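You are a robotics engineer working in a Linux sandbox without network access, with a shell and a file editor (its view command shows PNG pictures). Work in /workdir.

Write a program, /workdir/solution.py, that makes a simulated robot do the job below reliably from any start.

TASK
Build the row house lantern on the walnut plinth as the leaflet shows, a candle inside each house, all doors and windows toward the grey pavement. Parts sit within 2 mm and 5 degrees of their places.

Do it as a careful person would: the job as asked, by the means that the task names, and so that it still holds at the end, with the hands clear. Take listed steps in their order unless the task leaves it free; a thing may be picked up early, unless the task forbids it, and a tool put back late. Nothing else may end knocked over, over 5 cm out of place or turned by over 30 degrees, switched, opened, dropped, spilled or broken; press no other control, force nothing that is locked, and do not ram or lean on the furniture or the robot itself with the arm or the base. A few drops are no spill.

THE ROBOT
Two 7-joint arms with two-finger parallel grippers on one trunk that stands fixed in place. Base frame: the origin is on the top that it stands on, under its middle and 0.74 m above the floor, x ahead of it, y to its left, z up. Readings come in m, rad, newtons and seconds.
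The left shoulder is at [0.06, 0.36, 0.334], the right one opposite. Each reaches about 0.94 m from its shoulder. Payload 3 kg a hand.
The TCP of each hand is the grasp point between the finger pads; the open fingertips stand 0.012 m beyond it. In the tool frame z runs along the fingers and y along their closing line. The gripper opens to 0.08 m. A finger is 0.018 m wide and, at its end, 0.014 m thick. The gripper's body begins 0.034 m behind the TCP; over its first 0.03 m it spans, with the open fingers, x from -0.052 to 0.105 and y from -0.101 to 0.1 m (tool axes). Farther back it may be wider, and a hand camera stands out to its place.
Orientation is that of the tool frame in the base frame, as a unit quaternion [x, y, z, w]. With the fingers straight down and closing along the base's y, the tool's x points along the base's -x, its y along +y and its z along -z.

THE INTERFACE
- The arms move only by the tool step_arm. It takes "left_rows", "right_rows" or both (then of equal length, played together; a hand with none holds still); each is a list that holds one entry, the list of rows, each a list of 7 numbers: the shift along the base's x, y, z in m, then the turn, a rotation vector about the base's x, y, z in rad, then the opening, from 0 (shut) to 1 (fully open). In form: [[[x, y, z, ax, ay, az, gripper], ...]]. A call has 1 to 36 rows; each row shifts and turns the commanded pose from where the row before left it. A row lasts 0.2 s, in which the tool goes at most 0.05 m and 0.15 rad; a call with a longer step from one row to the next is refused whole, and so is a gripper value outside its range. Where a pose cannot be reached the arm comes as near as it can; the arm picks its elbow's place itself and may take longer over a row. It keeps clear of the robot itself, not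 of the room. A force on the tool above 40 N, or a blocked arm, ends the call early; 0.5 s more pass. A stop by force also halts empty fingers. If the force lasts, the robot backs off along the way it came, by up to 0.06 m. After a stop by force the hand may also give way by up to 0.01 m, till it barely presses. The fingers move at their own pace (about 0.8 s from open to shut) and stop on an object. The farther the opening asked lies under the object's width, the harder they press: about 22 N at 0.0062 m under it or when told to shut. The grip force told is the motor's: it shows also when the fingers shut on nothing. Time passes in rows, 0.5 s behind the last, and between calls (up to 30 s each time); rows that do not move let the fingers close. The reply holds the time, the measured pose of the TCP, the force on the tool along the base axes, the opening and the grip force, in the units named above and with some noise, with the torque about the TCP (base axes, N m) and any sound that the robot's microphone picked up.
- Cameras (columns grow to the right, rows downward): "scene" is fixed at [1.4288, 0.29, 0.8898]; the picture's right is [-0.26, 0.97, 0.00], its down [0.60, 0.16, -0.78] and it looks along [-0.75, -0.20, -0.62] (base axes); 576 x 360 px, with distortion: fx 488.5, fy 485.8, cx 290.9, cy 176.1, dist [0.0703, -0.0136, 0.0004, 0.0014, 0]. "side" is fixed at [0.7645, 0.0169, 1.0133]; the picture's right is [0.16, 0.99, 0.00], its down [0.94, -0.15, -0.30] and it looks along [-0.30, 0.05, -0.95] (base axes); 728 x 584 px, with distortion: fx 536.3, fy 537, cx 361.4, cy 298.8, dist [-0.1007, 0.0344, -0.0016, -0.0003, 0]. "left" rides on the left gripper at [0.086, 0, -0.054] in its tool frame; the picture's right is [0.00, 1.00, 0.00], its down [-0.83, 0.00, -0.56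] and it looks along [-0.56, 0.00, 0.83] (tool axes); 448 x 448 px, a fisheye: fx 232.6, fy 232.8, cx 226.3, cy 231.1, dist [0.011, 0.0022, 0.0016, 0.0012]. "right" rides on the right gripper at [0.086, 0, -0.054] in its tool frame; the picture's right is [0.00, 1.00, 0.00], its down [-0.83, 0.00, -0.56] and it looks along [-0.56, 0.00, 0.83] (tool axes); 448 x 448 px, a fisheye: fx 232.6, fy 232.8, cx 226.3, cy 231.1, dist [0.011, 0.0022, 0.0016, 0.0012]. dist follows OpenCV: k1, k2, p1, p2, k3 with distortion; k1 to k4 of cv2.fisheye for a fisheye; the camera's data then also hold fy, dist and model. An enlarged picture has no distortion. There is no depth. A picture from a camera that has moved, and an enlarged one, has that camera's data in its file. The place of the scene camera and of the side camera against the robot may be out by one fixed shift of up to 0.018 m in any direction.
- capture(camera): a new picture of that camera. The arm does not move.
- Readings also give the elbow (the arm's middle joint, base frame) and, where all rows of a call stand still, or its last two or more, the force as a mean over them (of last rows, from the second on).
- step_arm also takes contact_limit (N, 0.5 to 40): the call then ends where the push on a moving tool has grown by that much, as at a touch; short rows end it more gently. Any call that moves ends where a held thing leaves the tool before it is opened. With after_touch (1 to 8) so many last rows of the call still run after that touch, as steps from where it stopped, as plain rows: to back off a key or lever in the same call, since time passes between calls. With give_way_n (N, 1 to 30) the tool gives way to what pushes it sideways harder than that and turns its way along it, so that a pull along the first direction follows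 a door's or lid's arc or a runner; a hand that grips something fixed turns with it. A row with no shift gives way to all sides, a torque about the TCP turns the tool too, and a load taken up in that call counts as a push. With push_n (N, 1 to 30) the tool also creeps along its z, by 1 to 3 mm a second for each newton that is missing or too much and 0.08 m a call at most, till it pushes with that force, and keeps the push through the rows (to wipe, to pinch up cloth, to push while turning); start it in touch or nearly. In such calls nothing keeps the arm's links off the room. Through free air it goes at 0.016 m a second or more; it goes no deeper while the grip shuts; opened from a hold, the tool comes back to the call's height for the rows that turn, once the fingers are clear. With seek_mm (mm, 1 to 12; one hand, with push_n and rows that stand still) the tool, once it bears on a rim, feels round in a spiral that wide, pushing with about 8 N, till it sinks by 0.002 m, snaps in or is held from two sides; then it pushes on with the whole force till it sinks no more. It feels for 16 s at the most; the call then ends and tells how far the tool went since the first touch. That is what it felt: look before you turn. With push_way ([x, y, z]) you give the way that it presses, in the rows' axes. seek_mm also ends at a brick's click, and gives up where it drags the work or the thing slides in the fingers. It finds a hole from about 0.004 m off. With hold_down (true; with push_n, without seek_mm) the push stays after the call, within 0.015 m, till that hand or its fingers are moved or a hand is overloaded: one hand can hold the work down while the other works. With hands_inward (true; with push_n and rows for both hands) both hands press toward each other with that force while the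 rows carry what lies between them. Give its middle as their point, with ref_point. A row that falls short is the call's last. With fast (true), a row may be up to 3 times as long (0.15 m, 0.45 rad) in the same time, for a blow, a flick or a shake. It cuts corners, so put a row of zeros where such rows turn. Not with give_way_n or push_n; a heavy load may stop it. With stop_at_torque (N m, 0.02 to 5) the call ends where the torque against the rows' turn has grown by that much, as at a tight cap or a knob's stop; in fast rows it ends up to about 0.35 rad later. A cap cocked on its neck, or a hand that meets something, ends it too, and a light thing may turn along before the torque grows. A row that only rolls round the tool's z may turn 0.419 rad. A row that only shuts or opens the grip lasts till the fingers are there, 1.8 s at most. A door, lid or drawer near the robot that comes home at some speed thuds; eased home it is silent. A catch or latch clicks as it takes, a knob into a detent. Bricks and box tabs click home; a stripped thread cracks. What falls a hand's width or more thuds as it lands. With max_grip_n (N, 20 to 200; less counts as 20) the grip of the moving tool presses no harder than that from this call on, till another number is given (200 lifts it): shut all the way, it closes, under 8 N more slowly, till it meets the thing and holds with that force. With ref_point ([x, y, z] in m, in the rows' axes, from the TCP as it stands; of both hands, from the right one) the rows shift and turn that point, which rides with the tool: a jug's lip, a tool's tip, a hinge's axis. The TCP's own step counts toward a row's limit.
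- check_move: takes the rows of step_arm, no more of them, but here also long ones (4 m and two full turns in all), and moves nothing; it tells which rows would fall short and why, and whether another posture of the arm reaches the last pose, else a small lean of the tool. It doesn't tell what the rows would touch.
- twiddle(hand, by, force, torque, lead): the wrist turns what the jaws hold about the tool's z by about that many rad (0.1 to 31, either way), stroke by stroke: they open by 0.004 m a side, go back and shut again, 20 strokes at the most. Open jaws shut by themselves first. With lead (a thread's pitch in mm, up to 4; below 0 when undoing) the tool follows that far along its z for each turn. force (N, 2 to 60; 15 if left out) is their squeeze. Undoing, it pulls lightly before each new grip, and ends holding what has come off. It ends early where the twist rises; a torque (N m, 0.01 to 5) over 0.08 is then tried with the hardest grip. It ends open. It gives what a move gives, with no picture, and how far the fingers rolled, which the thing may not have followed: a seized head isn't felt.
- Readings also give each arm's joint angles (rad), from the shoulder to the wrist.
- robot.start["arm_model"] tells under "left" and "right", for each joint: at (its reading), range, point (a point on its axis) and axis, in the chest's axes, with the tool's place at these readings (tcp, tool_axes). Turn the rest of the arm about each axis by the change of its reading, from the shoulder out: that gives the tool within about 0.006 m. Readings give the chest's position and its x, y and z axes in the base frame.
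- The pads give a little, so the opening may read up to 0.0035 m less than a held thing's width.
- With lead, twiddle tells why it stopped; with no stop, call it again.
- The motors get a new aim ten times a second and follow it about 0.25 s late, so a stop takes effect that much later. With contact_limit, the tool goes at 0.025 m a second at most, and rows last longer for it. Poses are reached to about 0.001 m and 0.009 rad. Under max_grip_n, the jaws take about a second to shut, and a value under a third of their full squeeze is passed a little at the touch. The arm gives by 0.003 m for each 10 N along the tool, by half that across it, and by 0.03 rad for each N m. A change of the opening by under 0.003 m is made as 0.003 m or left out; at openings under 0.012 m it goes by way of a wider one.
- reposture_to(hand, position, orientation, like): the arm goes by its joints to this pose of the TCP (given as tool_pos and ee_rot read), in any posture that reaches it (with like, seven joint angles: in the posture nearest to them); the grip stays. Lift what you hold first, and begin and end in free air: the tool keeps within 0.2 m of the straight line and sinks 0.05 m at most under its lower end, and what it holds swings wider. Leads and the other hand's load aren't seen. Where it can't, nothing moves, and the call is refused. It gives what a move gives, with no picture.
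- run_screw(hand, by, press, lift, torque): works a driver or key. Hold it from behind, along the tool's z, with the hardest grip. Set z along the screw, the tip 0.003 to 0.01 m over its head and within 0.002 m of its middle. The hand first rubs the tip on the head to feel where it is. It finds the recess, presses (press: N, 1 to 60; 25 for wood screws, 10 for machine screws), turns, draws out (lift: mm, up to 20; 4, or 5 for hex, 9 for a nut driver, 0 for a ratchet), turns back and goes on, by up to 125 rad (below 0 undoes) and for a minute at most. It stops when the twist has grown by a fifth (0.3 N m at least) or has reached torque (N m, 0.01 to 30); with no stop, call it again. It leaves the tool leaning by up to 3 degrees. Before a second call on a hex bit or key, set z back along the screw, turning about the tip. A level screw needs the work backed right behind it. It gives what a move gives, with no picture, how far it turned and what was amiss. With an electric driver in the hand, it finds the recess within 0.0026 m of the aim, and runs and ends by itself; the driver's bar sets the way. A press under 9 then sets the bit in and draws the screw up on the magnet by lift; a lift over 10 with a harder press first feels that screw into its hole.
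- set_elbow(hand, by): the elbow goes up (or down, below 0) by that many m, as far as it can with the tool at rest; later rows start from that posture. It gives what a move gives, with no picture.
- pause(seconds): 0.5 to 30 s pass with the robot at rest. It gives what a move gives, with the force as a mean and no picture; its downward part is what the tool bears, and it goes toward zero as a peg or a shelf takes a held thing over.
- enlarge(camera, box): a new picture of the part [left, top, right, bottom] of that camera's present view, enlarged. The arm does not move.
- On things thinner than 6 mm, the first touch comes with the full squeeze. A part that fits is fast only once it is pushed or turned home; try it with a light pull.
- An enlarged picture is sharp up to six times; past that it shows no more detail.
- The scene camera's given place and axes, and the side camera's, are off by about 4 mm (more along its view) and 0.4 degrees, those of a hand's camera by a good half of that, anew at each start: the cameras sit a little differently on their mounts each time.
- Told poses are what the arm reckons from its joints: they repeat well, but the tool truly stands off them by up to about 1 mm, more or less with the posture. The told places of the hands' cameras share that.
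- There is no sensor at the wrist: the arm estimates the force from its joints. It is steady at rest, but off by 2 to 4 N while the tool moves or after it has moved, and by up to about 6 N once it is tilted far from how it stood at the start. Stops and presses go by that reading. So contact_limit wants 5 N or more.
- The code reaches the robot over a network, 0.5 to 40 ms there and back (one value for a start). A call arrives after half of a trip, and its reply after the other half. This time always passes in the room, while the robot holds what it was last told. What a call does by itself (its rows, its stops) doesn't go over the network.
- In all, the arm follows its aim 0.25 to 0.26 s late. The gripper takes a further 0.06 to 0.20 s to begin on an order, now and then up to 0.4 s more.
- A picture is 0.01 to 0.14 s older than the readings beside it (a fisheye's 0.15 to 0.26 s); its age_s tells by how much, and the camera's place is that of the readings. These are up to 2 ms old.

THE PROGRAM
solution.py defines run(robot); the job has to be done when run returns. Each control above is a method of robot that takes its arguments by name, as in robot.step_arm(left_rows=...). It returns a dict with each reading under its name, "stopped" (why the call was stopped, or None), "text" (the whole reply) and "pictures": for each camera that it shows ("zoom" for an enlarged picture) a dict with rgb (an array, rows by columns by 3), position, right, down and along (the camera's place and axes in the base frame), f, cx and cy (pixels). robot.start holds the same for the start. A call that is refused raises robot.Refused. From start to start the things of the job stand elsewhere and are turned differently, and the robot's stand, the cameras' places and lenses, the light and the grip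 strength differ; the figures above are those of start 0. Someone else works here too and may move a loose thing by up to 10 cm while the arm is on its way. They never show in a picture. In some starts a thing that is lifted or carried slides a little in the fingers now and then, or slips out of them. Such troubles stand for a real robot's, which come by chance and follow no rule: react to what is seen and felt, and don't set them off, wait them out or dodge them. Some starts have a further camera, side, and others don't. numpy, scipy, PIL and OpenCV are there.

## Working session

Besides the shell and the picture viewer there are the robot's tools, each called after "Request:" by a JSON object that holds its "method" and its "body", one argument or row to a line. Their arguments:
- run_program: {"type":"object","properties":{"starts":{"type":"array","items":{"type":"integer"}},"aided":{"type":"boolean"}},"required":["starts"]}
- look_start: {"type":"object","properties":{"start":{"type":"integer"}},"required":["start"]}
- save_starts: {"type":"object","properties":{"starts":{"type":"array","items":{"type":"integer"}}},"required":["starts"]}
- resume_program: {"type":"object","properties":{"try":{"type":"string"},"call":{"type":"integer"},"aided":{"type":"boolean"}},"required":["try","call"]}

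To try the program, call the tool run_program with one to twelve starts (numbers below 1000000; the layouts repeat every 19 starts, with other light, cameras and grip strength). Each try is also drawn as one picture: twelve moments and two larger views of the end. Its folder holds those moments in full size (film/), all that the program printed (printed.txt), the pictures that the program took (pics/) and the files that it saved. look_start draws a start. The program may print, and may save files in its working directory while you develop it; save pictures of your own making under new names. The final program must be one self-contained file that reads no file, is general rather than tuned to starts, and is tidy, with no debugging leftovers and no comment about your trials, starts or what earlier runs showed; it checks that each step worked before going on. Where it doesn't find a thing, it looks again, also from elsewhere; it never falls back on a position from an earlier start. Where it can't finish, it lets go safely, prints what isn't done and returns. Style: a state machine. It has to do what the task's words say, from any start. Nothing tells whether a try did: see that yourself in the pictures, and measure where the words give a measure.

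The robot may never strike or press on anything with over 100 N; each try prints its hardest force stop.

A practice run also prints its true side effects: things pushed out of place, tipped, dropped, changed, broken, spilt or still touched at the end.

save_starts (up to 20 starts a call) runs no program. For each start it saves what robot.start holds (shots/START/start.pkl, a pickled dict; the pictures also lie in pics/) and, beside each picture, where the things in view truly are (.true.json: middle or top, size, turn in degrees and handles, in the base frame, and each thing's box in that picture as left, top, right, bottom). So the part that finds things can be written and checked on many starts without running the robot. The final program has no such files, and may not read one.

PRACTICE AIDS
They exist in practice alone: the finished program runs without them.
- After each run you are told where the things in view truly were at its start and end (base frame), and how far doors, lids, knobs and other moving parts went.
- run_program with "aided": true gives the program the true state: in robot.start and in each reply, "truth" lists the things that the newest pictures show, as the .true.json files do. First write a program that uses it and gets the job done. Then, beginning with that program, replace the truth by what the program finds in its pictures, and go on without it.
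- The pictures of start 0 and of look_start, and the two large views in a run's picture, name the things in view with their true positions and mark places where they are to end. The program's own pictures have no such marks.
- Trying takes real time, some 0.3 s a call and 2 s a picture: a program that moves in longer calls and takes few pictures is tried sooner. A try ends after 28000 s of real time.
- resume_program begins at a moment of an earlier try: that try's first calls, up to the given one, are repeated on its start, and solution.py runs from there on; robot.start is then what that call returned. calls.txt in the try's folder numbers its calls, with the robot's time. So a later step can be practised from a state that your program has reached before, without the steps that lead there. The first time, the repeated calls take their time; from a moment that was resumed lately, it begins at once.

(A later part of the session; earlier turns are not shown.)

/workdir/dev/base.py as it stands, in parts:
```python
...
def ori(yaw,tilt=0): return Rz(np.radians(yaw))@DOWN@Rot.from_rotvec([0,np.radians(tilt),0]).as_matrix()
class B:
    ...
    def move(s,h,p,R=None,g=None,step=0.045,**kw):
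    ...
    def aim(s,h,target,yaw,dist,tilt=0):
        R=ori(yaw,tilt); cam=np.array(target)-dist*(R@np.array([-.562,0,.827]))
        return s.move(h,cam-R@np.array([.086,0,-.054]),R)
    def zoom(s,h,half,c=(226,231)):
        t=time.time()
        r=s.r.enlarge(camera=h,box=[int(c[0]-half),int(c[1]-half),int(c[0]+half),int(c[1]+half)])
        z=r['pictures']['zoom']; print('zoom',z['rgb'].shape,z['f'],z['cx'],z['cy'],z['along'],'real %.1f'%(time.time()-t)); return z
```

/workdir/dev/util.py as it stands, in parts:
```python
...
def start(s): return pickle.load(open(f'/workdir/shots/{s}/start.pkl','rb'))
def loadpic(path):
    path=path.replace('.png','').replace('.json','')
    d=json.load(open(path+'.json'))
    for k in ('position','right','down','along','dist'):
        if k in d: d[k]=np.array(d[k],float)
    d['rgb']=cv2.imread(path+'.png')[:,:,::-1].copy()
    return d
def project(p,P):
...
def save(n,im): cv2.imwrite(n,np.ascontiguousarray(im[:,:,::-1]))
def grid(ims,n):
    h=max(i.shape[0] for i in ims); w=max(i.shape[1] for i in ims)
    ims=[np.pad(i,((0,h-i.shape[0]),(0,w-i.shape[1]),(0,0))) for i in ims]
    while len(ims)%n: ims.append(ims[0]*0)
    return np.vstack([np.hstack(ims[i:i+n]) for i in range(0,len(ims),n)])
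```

View /tmp/a.png

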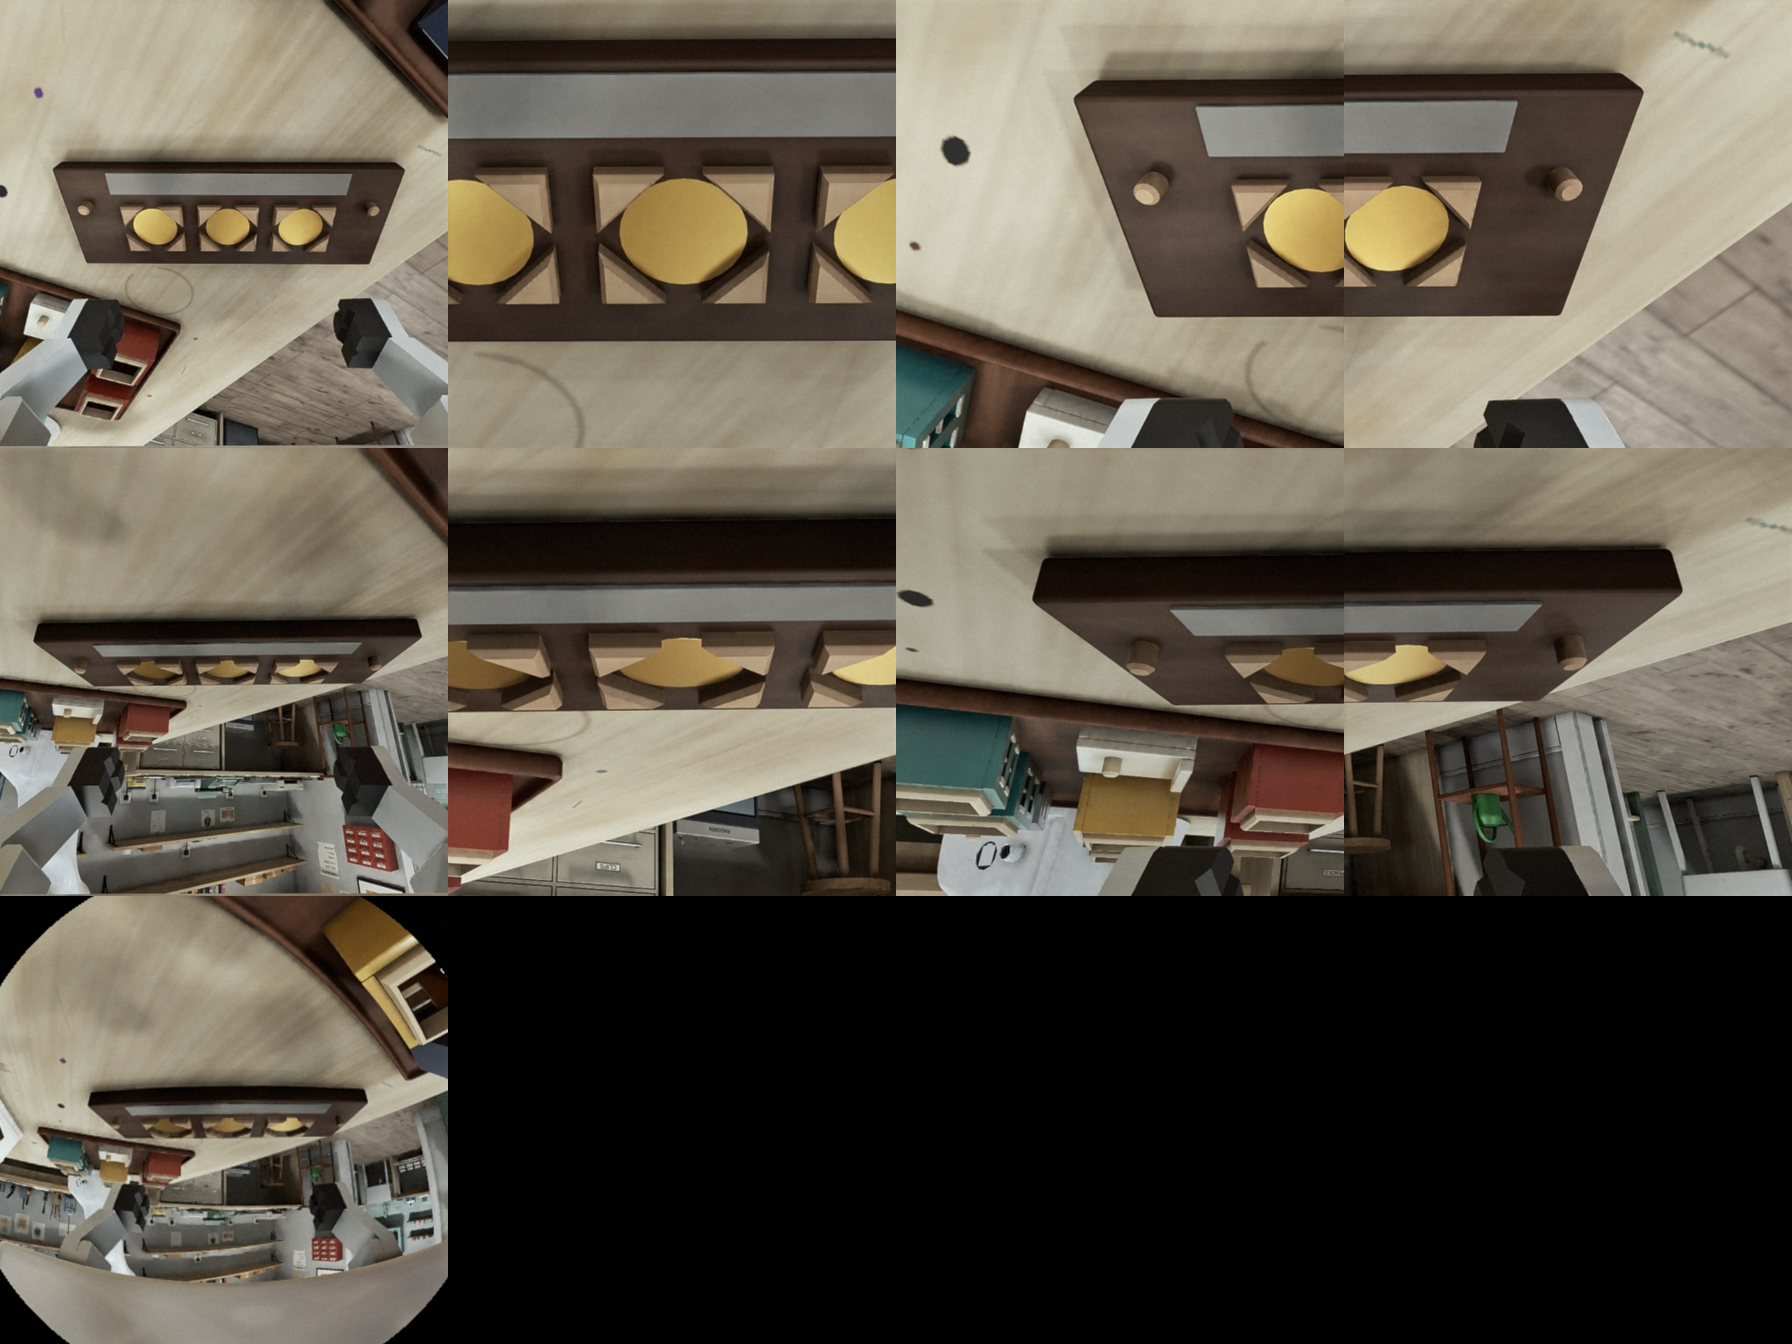

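```bash
cd /workdir
cat dev/base.py > solution.py; cat >> solution.py <<'EOF'
def run(robot):
    b=B(robot)
    b.move('right',[0.6,-0.35,0.3])
    b.move('left',[0.5,0.2,0.3])
    def top(h,P,yaw,half=60,d=0.2):
        b.aim(h,P,yaw,d,34); robot.pause(seconds=0.5); b.zoom(h,half)
    def obl(h,P,yaw,half=60,d=0.2,t=0):
        b.aim(h,P,yaw,d,t); robot.pause(seconds=0.5); b.zoom(h,half)
    P=np.array([0.474,-0.014,0.016]); u=np.array([np.cos(np.radians(170)),np.sin(np.radians(170)),0])
    top('left',P,-100,50,0.24); b.zoom('left',140)
    top('left',P+u*0.09,-100,50,0.24)
    top('left',P-u*0.09,-100,50,0.24)
    b.move('left',[0.55,0.1,0.25],ori(-45))
    top('left',[0.578,0.153,0.046],-43,45)
    top('left',[0.634,0.097,0.03],-43,45)
    top('left',[0.572,0.218,0.027],-43,38)
    top('left',[0.521,0.21,0.027],-43,38)
    obl('left',[0.578,0.153,0.03],-43,50)
    obl('left',[0.634,0.097,0.02],-43,50)
    b.move('left',[0.6,0.2,0.25],ori(-90))
    obl('left',[0.717,0.259,0.02],-90,38,0.22,-20)
    obl('left',[0.645,0.275,0.03],-90,50,0.22,-20)
    obl('left',[0.782,0.168,0.01],-90,38,0.22,-20)
    b.move('left',[0.55,0.35,0.3],ori(0))
    b.move('right',[0.4,-0.2,0.3],ori(47))
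    obl('right',[0.578,0.153,0.03],47,50,0.22,-20)
    obl('right',[0.634,0.097,0.02],47,50,0.22,-20)
    b.move('right',[0.45,-0.1,0.3],ori(137))
    obl('right',[0.578,0.153,0.03],137,50,0.2)
    obl('right',[0.634,0.097,0.02],137,50,0.2,-20)
    b.move('right',[0.35,-0.15,0.3],ori(142))
    obl('right',[0.337,-0.159,0.03],142,50,0.22,-20)
    obl('right',[0.288,-0.226,0.03],142,50,0.22,-20)
    obl('right',[0.273,-0.112,0.015],142,50,0.2,10)
    top('right',[0.273,-0.112,0.015],142,45)
    top('right',[0.288,-0.226,0.05],142,45)
    obl('right',[0.11,-0.197,0.02],142,50,0.22,10)
    top('right',[0.11,-0.197,0.03],142,40,0.25)
EOF
```

```text
(no output)
```

Request:
{"method": "run_program", "body": {
  "starts": [0]
}}

```text
start 0: the program ran to its end; ended at 77 s after 78 calls; force stops 0; side effects: none; picture: runs/004_start0/film.png
truly, at the start (base frame, m): walnut plinth middle [0.474, -0.014, 0.013], turned 170.0 degrees; battery candle middle [0.521, 0.21, 0.021], turned 43.0 degrees; red ground floor piece middle [0.288, -0.226, 0.029], turned 53.0 degrees; red upper floor piece middle [0.337, -0.159, 0.026], turned 52.0 degrees; gable roof piece middle [0.634, 0.097, 0.023], turned 46.0 degrees; battery candle middle [0.488, 0.301, 0.016], turned -175.0 degrees; teal ground floor piece middle [0.174, -0.244, 0.029], turned 51.0 degrees; teal upper floor piece middle [0.209, -0.064, 0.026], turned 50.0 degrees; teal upper floor piece middle [0.16, -0.13, 0.026], turned 55.0 degrees; flat roof piece middle [0.273, -0.112, 0.017], turned 52.0 degrees; chimney pot middle [0.572, 0.218, 0.016], turned -72.0 degrees; battery candle middle [0.717, 0.259, 0.021], turned 103.0 degrees; yellow ground floor piece middle [0.224, -0.178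, 0.029], turned 53.0 degrees; yellow upper floor piece middle [0.578, 0.153, 0.026], turned 47.0 degrees; mansard roof piece middle [0.11, -0.197, 0.023], turned 53.0 degrees; chimney pot middle [0.782, 0.168, 0.011], turned -162.0 degrees
truly, at the end (base frame, m): walnut plinth middle [0.474, -0.014, 0.013], turned 170.0 degrees; battery candle middle [0.521, 0.21, 0.021], turned 43.0 degrees; red ground floor piece middle [0.288, -0.226, 0.029], turned 53.0 degrees; red upper floor piece middle [0.337, -0.159, 0.026], turned 52.0 degrees; gable roof piece middle [0.634, 0.097, 0.023], turned 46.0 degrees; battery candle middle [0.488, 0.301, 0.016], turned -175.0 degrees; teal ground floor piece middle [0.174, -0.244, 0.029], turned 51.0 degrees; teal upper floor piece middle [0.209, -0.064, 0.026], turned 50.0 degrees; teal upper floor piece middle [0.16, -0.13, 0.026], turned 55.0 degrees; flat roof piece middle [0.273, -0.112, 0.017], turned 52.0 degrees; chimney pot middle [0.572, 0.218, 0.016], turned -72.0 degrees; battery candle middle [0.717, 0.259, 0.021], turned 103.0 degrees; yellow ground floor piece middle [0.224, -0.178, 0.029], turned 53.0 degrees; yellow upper floor piece middle [0.578, 0.153, 0.026], turned 47.0 degrees; mansard roof piece middle [0.11, -0.197, 0.023], turned 53.0 degrees; chimney pot middle [0.782, 0.168, 0.011], turned -162.0 degrees
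 0.04] None t 51.9 real 1.7 [] [-0.072, -0.243, 0.641, 2.375, 0.171, 0.97, -1.936] [-0.1, -0.5, -1.2]
move right [0.5973 0.135  0.1414] err [ 0.39 -0.1   0.  ] [-0.15 -0.06  0.04] None t 54.8 real 1.6 [] [0.353, 0.864, 0.538, 1.381, -0.475, 1.028, -1.408] [-1.0, -1.3, 0.1]
zoom (448, 448, 3) 1011.9 225.2 224.1 [-0.4123  0.381  -0.8276] real 0.4
move right [0.68   0.0541 0.1157] err [-0.81  0.   -0.05] [ 0.04 -0.1   0.22] None t 57.9 real 1.2 [] [0.115, 1.072, 0.653, 1.154, -0.253, 1.152, -1.777] [-0.7, -0.5, -0.6]
zoom (448, 448, 3) 1011.9 225.2 224.1 [-0.5956  0.5513 -0.5842] real 0.5
move right [ 0.35 -0.15  0.3 ] err [ 0.   0.7 -0.9] [ 0.4   0.1  -0.43] None t 61.5 real 1.5 [] [-0.129, -0.731, 0.719, 2.677, 0.52, 1.114, -2.267] [-0.3, -0.8, 0.0]
move right [ 0.3994 -0.2077  0.1374] err [-0.45 -0.28  0.85] [-0.21  0.29  0.01] None t 62.8 real 1.0 [] [-0.353, -0.045, 0.691, 2.669, 0.471, 0.766, -2.525] [-0.6, 0.4, 0.8]
zoom (448, 448, 3) 1011.9 225.2 224.1 [-0.6404  0.4965 -0.586 ] real 0.5
move right [ 0.3504 -0.2747  0.1374] err [ 0.45  0.42 -0.05] [ 0.1  -0.55 -0.08] None t 64.9 real 0.6 [] [-0.361, -0.241, 0.592, 2.855, 0.567, 0.801, -2.738] [-0.5, -0.3, 0.5]
zoom (448, 448, 3) 1011.9 225.2 224.1 [-0.6364  0.4975 -0.5896] real 0.5
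move right [ 0.2782 -0.1161  0.1293] err [-0.54 -0.1   0.21] [-0.13  0.23  0.16] None t 67.4 real 0.9 [] [-0.157, -0.471, 1.3, 2.92, 0.644, 0.485, -1.972] [1.2, -0.3, 0.6]
zoom (448, 448, 3) 1011.9 225.2 224.1 [-0.3288  0.2506 -0.9105] real 0.4
move right [ 0.2412 -0.0871  0.1221] err [0.44 0.32 0.28] [-0.21  0.15  0.11] None t 69.8 real 0.9 [] [-0.148, -0.82, 1.679, 2.831, 0.531, 0.642, -1.548] [1.6, 0.1, -0.1]
zoom (448, 448, 3) 1130.5 225.3 224.1 [-0.0081  0.002  -1.    ] real 0.4
move right [ 0.2562 -0.2011  0.1571] err [-0.76 11.72 -3.42] [ 0.28 -0.2  -0.24] None t 72.7 real 1.1 [] [0.168, -1.686, 1.782, 3.033, 1.309, 1.312, -2.155] [0.1, -0.1, 1.6]
zoom (448, 448, 3) 1130.5 225.3 224.1 [-3.0e-04  7.2e-03 -1.0e+00] real 0.6
move right [ 0.1217 -0.2061  0.1525] err [129.4   17.34   1.37] [-14.29 -18.4   -0.36] None t 74.5 real 0.5 [] [0.187, -1.723, 1.782, 3.033, 1.319, 1.363, -2.159] [-0.1, -0.3, 1.0]
zoom (448, 448, 3) 1011.9 225.2 224.1 [-0.0112  0.0131 -0.9999] real 0.4
move right [ 0.0783 -0.1722  0.1871] err [165.9  -14.57 -31.21] [ 0.1   0.74 -0.27] None t 76.3 real 0.5 [] [0.209, -1.717, 1.763, 3.032, 1.288, 1.377, -2.142] [1.1, -0.8, -0.1]
zoom (448, 448, 3) 1276.5 225.6 224.5 [-0.0167  0.0048 -0.9999] real 0.4
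```

```bash
cd /workdir/dev; python3 -c "
from util import *
f=sorted(glob.glob('../runs/004_start0/pics/*zoom.png'))
ims=[]
for x in f:
    im=loadpic(x)['rgb'][::-1,::-1].copy(); cv2.putText(im,x[-12:-9],(5,20),0,0.6,(255,0,0),2); ims.append(im)
save('/tmp/a.png',grid(ims[:12],4)); save('/tmp/b.png',grid(ims[12:],4))
"
```

```text
(no output)
```

View /tmp/a.png

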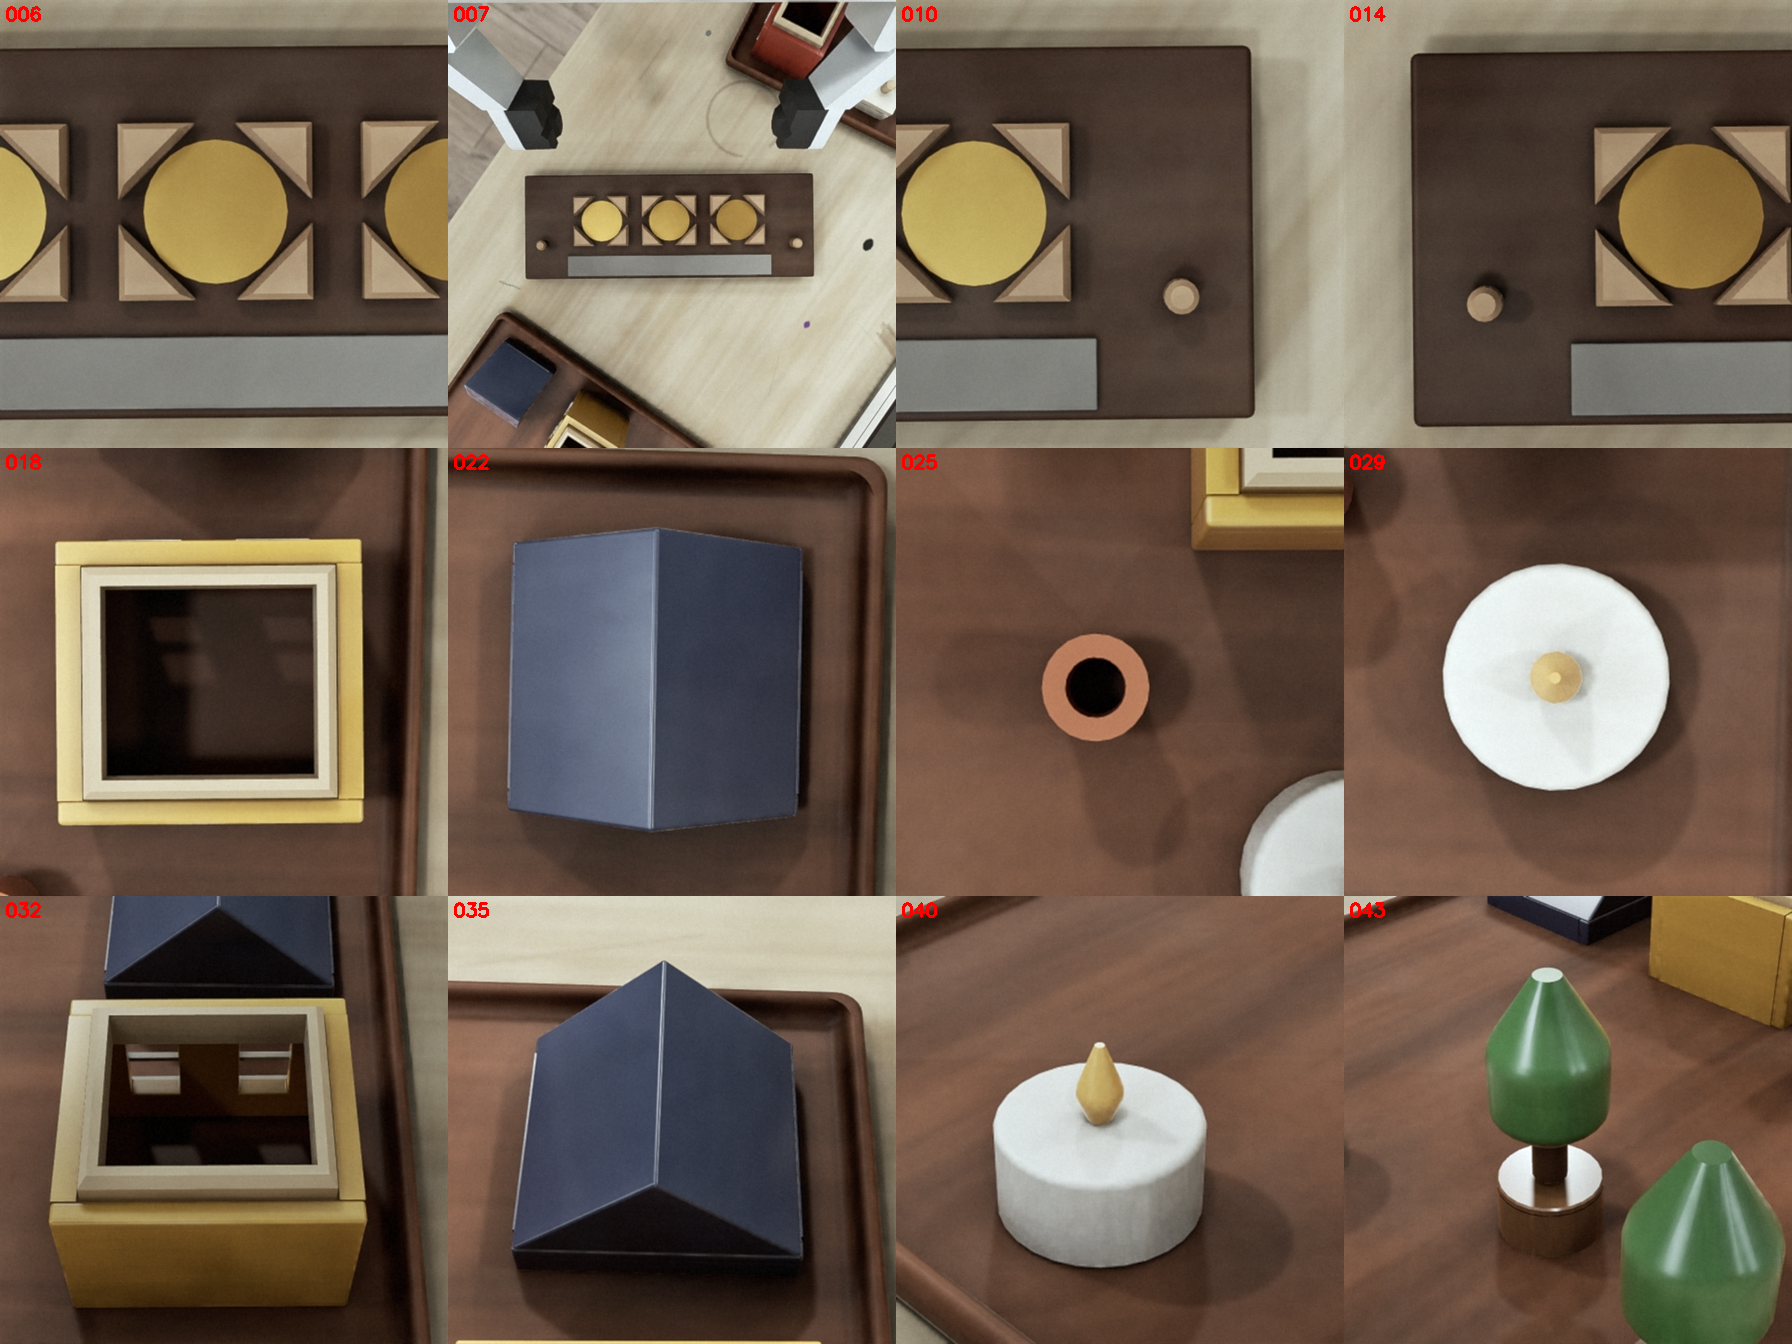

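View /tmp/b.png

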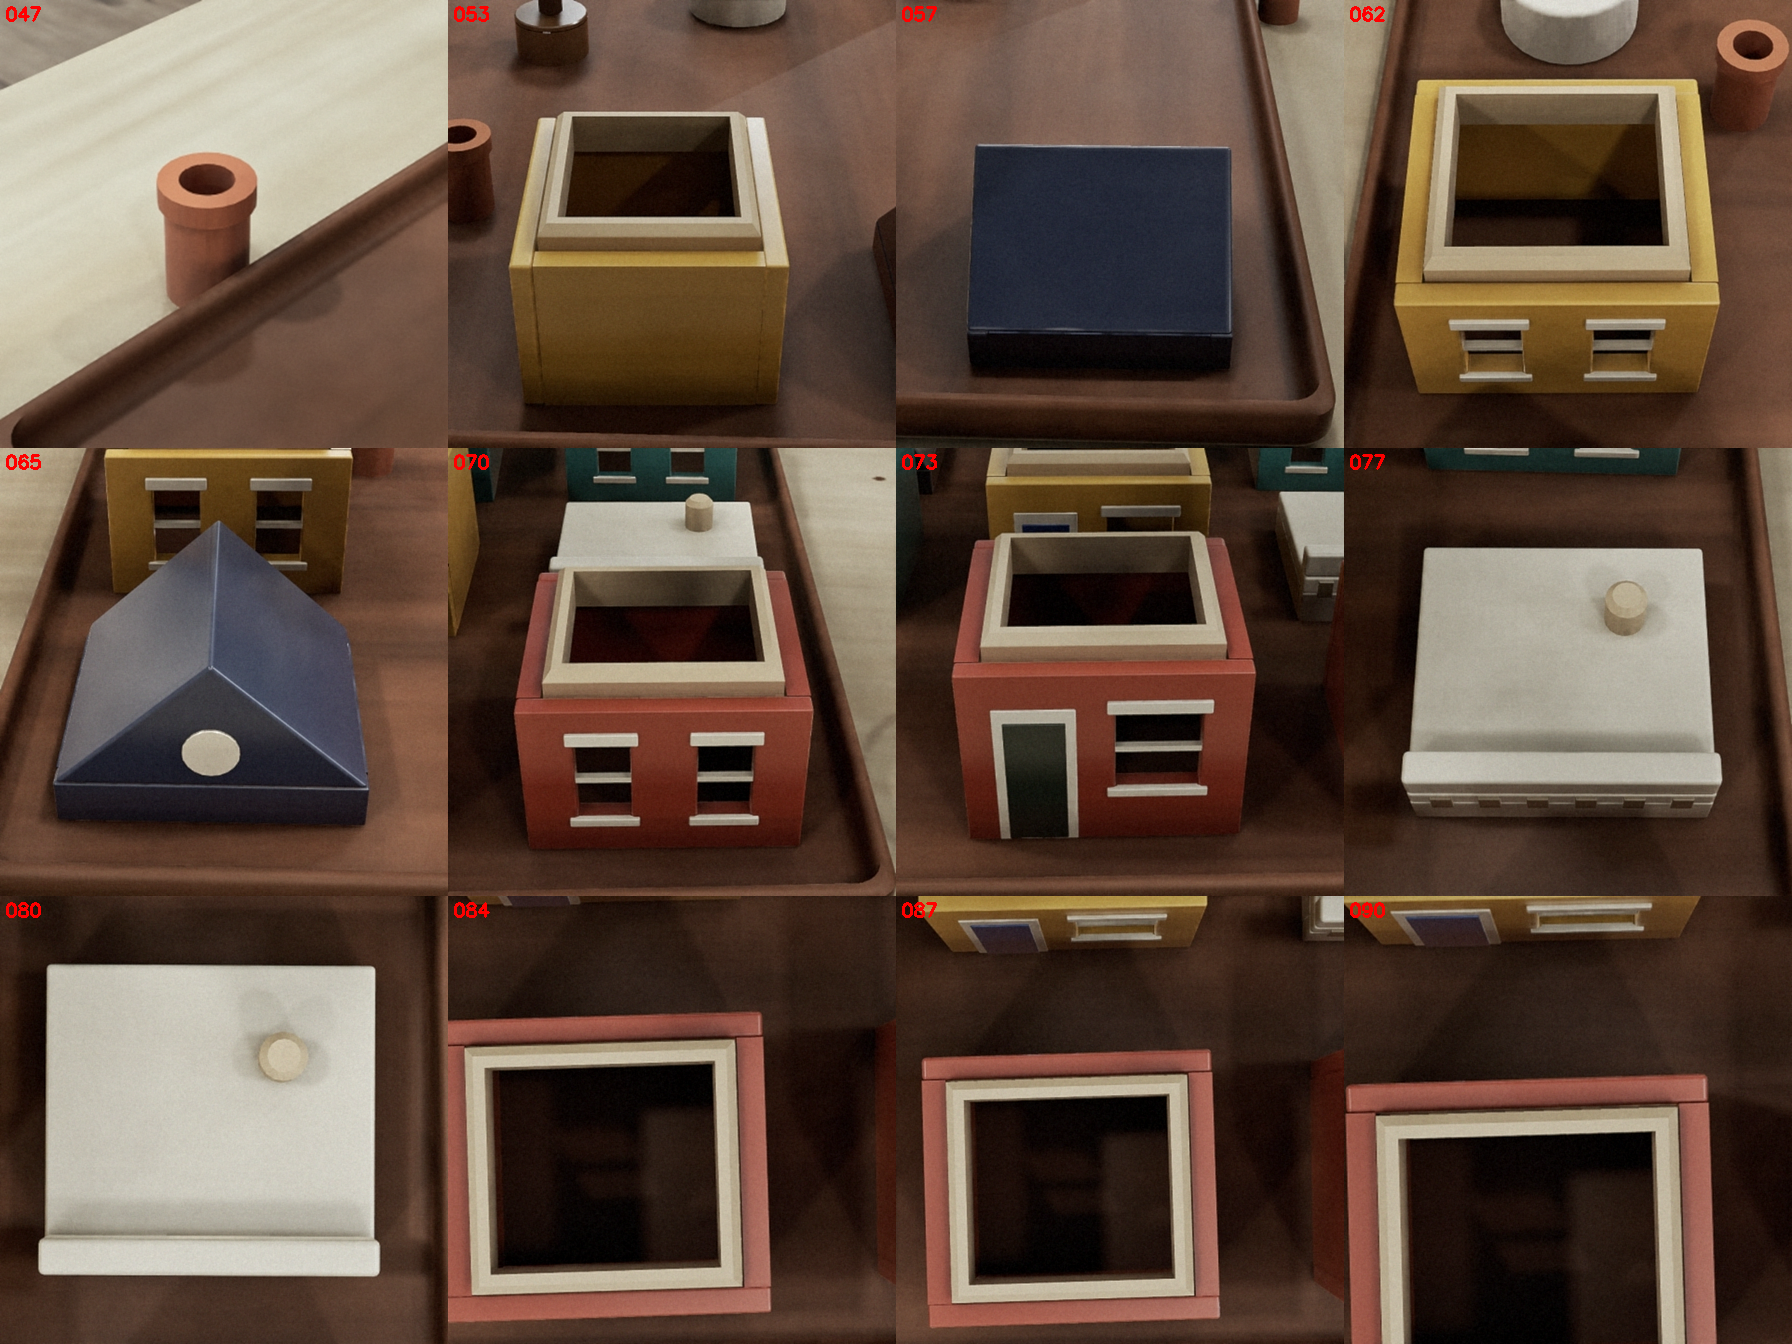

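```bash
cd /workdir/dev; python3 -c "
from util import *
ims=[]
for s,c in ((3,'side'),(5,'scene'),(8,'scene'),(4,'side')):
    p=start(s)['pictures'][c]; im=p['rgb']; k=900/im.shape[1]
    ims.append(cv2.resize(im,None,fx=k,fy=k,interpolation=cv2.INTER_CUBIC))
save('/tmp/a.png',np.vstack([np.hstack([ims[0],ims[3]]),np.hstack([ims[1],ims[2]])]))
"
```

```text
(no output)
```

View /tmp/a.png

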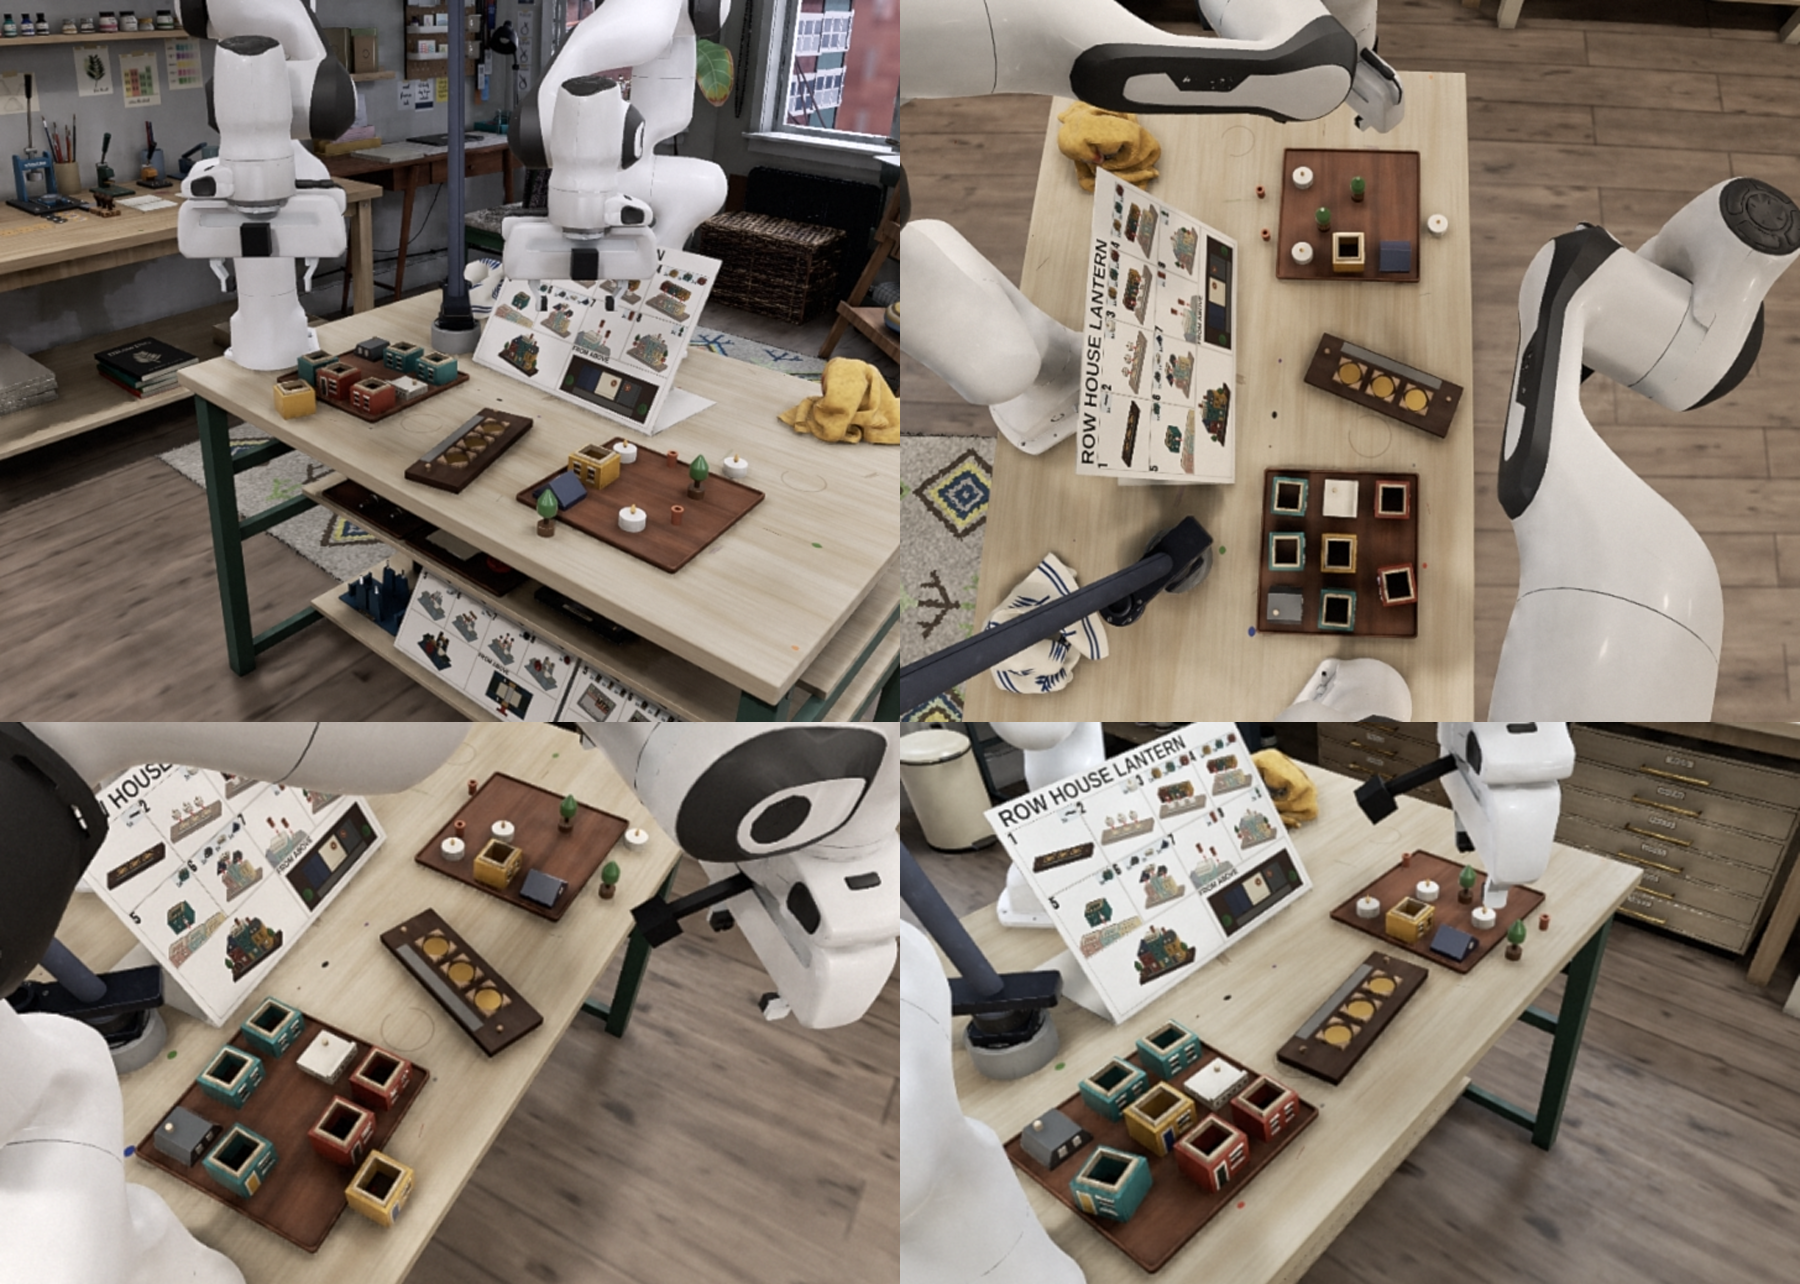

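```bash
cd /workdir/dev; cat >> util.py <<'EOF'
from scipy.optimize import least_squares
def hit(p,uv,z):
    f=lambda xy: project(p,[xy[0],xy[1],z])-uv
    d=p['along']; x0=p['position']+d*(z-p['position'][2])/d[2]
    return np.r_[least_squares(f,x0[:2]).x,z]
EOF
python3 -c "
from util import *
def corners(a):
    x,y,yaw,W,H,lean=a
    u=np.array([np.cos(yaw),np.sin(yaw),0]); n=np.array([-np.sin(yaw),np.cos(yaw),0]); v=n*np.sin(lean)+np.array([0,0,np.cos(lean)])
    c=np.array([x,y,0.002]); return np.array([c-u*W/2,c+u*W/2,c+u*W/2+v*H,c-u*W/2+v*H])
p=start(4)['pictures']['side']; k=900/728
uv=np.array([[1236-900,484],[1236-900,242],[1099-900,166],[1076-900,474]])/k
r=least_squares(lambda a:(project(p,corners(a))-uv).ravel(),[.25,.15,.8,.4,.3,.5]); print(r.x,np.degrees(r.x[[2,5]]),r.fun); print(corners(r.x))
p=start(8)['pictures']['scene']; k=900/576
uv=np.array([[1117-900,1024-722],[1311-900,866-722],[984-900,812-722]])/k
r=least_squares(lambda a:(project(p,corners(a))[[0,1,3]]-uv).ravel(),[.25,.15,.8,.4,.3,.5]); print(r.x,np.degrees(r.x[[2,5]]),r.fun); print(corners(r.x))
p=start(0)['pictures']['side']
uv=np.array([[300,163],[467,268],[336,24]])
r=least_squares(lambda a:(project(p,corners(a))[[0,1,3]]-uv).ravel(),[.25,.15,.8,.4,.3,.5]); print(r.x,np.degrees(r.x[[2,5]]),r.fun); print(corners(r.x))
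for uv in ([534,577],[722,237],[262,0]): print('table',hit(p,uv,0))
p=start(11)['pictures']['side']
for uv in ([823-728,1024-584],[1413-728,883-584],[763-728,676-584]): print('table',hit(p,uv,0))
"
cd /workdir; cat dev/base.py > solution.py; cat >> solution.py <<'EOF'
def run(robot):
    b=B(robot)
    b.move('right',[0.62,-0.25,0.25])
    b.move('left',[0.6,0.25,0.3],ori(-90))
    # look at the right hand
    def level(h,cam,yaw):
        R=ori(yaw,-56); b.move(h,np.array(cam)-R@np.array([.086,0,-.054]),R); robot.pause(seconds=0.5)
    level('left',[0.62,0.15,0.29],-90)
    b.zoom('left',70)
    b.zoom('left',38,(226,215))
    b.move('right',[0.62,-0.25,0.25],ori(90)); robot.pause(seconds=0.5)
    b.zoom('left',70); b.zoom('left',38,(226,215))
    b.move('right',[0.62,-0.25,0.25],ori(90),0.0); robot.pause(seconds=1); b.zoom('left',38,(226,215))
    b.move('right',[0.62,-0.25,0.25],ori(90),0.72); robot.pause(seconds=1); b.zoom('left',38,(226,215))
    b.move('right',[0.62,-0.25,0.25],ori(-90),1); robot.pause(seconds=1); b.zoom('left',70)
    b.zoom('left',150,(226,170))
    b.move('right',[0.55,-0.55,0.35],ori(0))
    b.move('left',[0.5,0.0,0.35],ori(-90))
    def top(h,P,yaw,half=60,d=0.2):
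        b.aim(h,P,yaw,d,34); robot.pause(seconds=0.5); b.zoom(h,half)
    def obl(h,P,yaw,half=60,d=0.2,t=0):
        b.aim(h,P,yaw,d,t); robot.pause(seconds=0.5); b.zoom(h,half)
    b.move('left',[0.3,-0.15,0.3],ori(-127))
    M=[0.11,-0.197,0.02]
    obl('left',M,-127,45,0.24,-10)
    obl('left',M,-127,45,0.24,15)
    b.move('left',[0.25,-0.15,0.25],ori(-170))
    obl('left',M,-200,45,0.24,0)
    b.move('left',[0.25,-0.15,0.25],ori(-127))
    top('left',M,-127,40,0.25)
EOF
```

```text
[0.2836 0.1897 0.8451 0.422  0.3051 0.5151] [48.4225 29.5156] [-0.8674 -0.3753  0.9401  0.0691 -0.6493 -0.1009  0.5801  0.3126]
[[0.1436 0.0319 0.002 ]
 [0.4237 0.3476 0.002 ]
 [0.3112 0.4473 0.2675]
 [0.0311 0.1316 0.2675]]
[0.2691 0.2492 0.9093 0.4876 0.3058 0.4405] [52.0978 25.2392] [-0. -0.  0. -0. -0.  0.]
[[0.1193 0.0568 0.002 ]
 [0.4188 0.4416 0.002 ]
 [0.3159 0.5217 0.2786]
 [0.0164 0.137  0.2786]]
[0.2725 0.1378 0.799  0.4228 0.3044 0.5244] [45.7785 30.0464] [ 0.  0. -0. -0. -0.  0.]
[[ 0.1251 -0.0137  0.002 ]
 [ 0.42    0.2893  0.002 ]
 [ 0.3107  0.3956  0.2655]
 [ 0.0159  0.0926  0.2655]]
table [1.0043 0.2855 0.    ]
table [0.4374 0.8555 0.    ]
table [-0.3594 -0.0512  0.    ]
table [ 0.1174 -0.5308  0.    ]
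table [0.9709 0.3183 0.    ]
table [-0.4066 -0.0066  0.    ]
```

Request:
{"method": "run_program", "body": {
  "starts": [0]
}}

```text
start 0: the program ran to its end; ended at 42 s after 37 calls; force stops 0; side effects: none; picture: runs/005_start0/film.png
truly, at the start (base frame, m): walnut plinth middle [0.474, -0.014, 0.013], turned 170.0 degrees; battery candle middle [0.521, 0.21, 0.021], turned 43.0 degrees; red ground floor piece middle [0.288, -0.226, 0.029], turned 53.0 degrees; red upper floor piece middle [0.337, -0.159, 0.026], turned 52.0 degrees; gable roof piece middle [0.634, 0.097, 0.023], turned 46.0 degrees; battery candle middle [0.488, 0.301, 0.016], turned -175.0 degrees; teal ground floor piece middle [0.174, -0.244, 0.029], turned 51.0 degrees; teal upper floor piece middle [0.209, -0.064, 0.026], turned 50.0 degrees; teal upper floor piece middle [0.16, -0.13, 0.026], turned 55.0 degrees; flat roof piece middle [0.273, -0.112, 0.017], turned 52.0 degrees; chimney pot middle [0.572, 0.218, 0.016], turned -72.0 degrees; battery candle middle [0.717, 0.259, 0.021], turned 103.0 degrees; yellow ground floor piece middle [0.224, -0.178, 0.029], turned 53.0 degrees; yellow upper floor piece middle [0.578, 0.153, 0.026], turned 47.0 degrees; mansard roof piece middle [0.11, -0.197, 0.023], turned 53.0 degrees; chimney pot middle [0.782, 0.168, 0.011], turned -162.0 degrees
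truly, at the end (base frame, m): walnut plinth middle [0.474, -0.014, 0.013], turned 170.0 degrees; battery candle middle [0.521, 0.21, 0.021], turned 43.0 degrees; red ground floor piece middle [0.288, -0.226, 0.029], turned 53.0 degrees; red upper floor piece middle [0.337, -0.159, 0.026], turned 52.0 degrees; gable roof piece middle [0.634, 0.097, 0.023], turned 46.0 degrees; battery candle middle [0.488, 0.301, 0.016], turned -175.0 degrees; teal ground floor piece middle [0.174, -0.244, 0.029], turned 51.0 degrees; teal upper floor piece middle [0.209, -0.064, 0.026], turned 50.0 degrees; teal upper floor piece middle [0.16, -0.13, 0.026], turned 55.0 degrees; flat roof piece middle [0.273, -0.112, 0.017], turned 52.0 degrees; chimney pot middle [0.572, 0.218, 0.016], turned -72.0 degrees; battery candle middle [0.717, 0.259, 0.021], turned 103.0 degrees; yellow ground floor piece middle [0.224, -0.178, 0.029], turned 53.0 degrees; yellow upper floor piece middle [0.578, 0.153, 0.026], turned 47.0 degrees; mansard roof piece middle [0.11, -0.197, 0.023], turned 53.0 degrees; chimney pot middle [0.782, 0.168, 0.011], turned -162.0 degrees
2, 0.162, 0.185, 2.086, -0.031, 0.899, -1.354] [0.0, -1.2, 0.6]
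zoom (448, 448, 3) 1335.3 225.6 319.7 [ 0.0027 -1.     -0.0017] real 0.5
move right [ 0.62 -0.25  0.25] err [-0.3  0.3 -0.4] [-0.   -0.16  0.16] None t 15.1 real 0.8 [] [0.016, 0.161, 0.185, 2.093, -0.04, 0.888, -1.353] [-0.6, -0.6, 0.1]
zoom (448, 448, 3) 1335.3 225.6 319.7 [ 0.0028 -1.     -0.0017] real 0.7
move right [ 0.62 -0.25  0.25] err [ 0.3 -0.6 -0.1] [ 0.16  0.   -5.84] None t 22.4 real 3.9 [] [-1.021, 1.527, 1.813, 1.974, -1.431, 1.772, -3.639] [0.1, -1.2, -1.0]
zoom (448, 448, 3) 700.6 224.8 224.2 [ 0.0028 -1.     -0.0017] real 0.5
zoom (448, 448, 3) 201.8 224.5 334.1 [ 0.0028 -1.     -0.0017] real 1.0
move right [ 0.55 -0.55  0.35] err [ 68.2 298.  -98.9] [  0.26   0.26 -94.94] None t 24.9 real 0.6 [] [-0.969, 1.723, 1.923, 1.979, -1.571, 1.948, -3.643] [-0.2, -0.8, 0.0]
move left [0.5  0.   0.35] err [-0.3  0.3 -0.3] [-0.16 -0.16  0.32] None t 26.9 real 1.3 [] [0.325, 0.049, 0.367, 1.967, -0.017, 1.124, -0.866] [-0.3, -0.7, -1.9]
move left [ 0.3  -0.15  0.3 ] err [-0.6 -0.7 -0.4] [ 0.21  0.1  -0.54] None t 28.8 real 1.3 [] [0.553, 0.098, 0.593, 2.053, -0.065, 1.014, -1.047] [-0.3, 0.3, -1.3]
move left [ 0.1541 -0.1385  0.1538] err [-0.47 -0.08 -0.6 ] [ 0.   -0.24  0.35] None t 30.3 real 1.2 [] [0.672, 0.188, 0.679, 2.456, 0.03, 0.426, -0.902] [0.1, 0.2, -1.1]
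zoom (448, 448, 3) 1130.5 225.3 224.1 [-0.4141 -0.5594 -0.7181] real 0.7
move left [ 0.1159 -0.1892  0.1722] err [ 7.49  9.26 -3.71] [-3.99  2.75  0.05] None t 32.8 real 0.9 [] [0.942, 0.325, 0.557, 2.126, -0.372, 0.906, -0.473] [-0.3, 1.0, -0.4]
zoom (448, 448, 3) 1130.5 225.3 224.1 [-0.2419 -0.3292 -0.9127] real 0.7
move left [ 0.25 -0.15  0.25] err [0.  0.3 1.3] [-0.03  0.34 -0.36] None t 35.6 real 1.1 [] [0.593, 0.105, 0.628, 2.183, -0.073, 0.874, -1.707] [0.3, -0.3, -1.3]
move left [ 0.1559 -0.2137  0.1645] err [49.47 33.82 44.32] [ 0.3  -0.29 15.87] None t 36.7 real 0.8 [] [0.665, 0.243, 0.658, 2.157, -0.213, 0.806, -1.756] [0.7, -0.6, -1.6]
zoom (448, 448, 3) 1130.5 225.3 224.1 [-0.5577  0.0429 -0.829 ] real 0.6
move left [ 0.25 -0.15  0.25] err [-0.1 -0.2  0.3] [-0.15  0.05 -0.02] None t 40.0 real 1.4 [] [0.658, 0.101, 0.564, 2.185, -0.066, 0.867, -0.955] [-0.3, -0.8, -1.4]
move left [ 0.0858 -0.2291  0.1771] err [93.61 44.23 41.19] [-15.54  11.63  -0.1 ] None t 41.1 real 1.1 [] [0.859, 0.304, 0.583, 2.004, -0.389, 1.1, -0.567] [-0.6, 2.6, 0.3]
zoom (448, 448, 3) 1276.5 225.6 224.5 [-0.2023 -0.2698 -0.9415] real 0.5
```

```bash
cd /workdir/dev; cat > mont.py <<'EOF'
import sys
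from util import *
f=sorted(glob.glob(f'../runs/{sys.argv[1]}*/pics/*zoom.png'))
sel=eval('f['+(sys.argv[2] if len(sys.argv)>2 else ':')+']')
ims=[]
for x in sel:
    im=loadpic(x)['rgb'][::-1,::-1].copy(); cv2.putText(im,x.split('/')[-1][:-9],(5,20),0,0.6,(255,0,0),2); ims.append(im)
save('/tmp/a.png',grid(ims,4))
EOF
python3 mont.py 005
```

```text
(no output)
```

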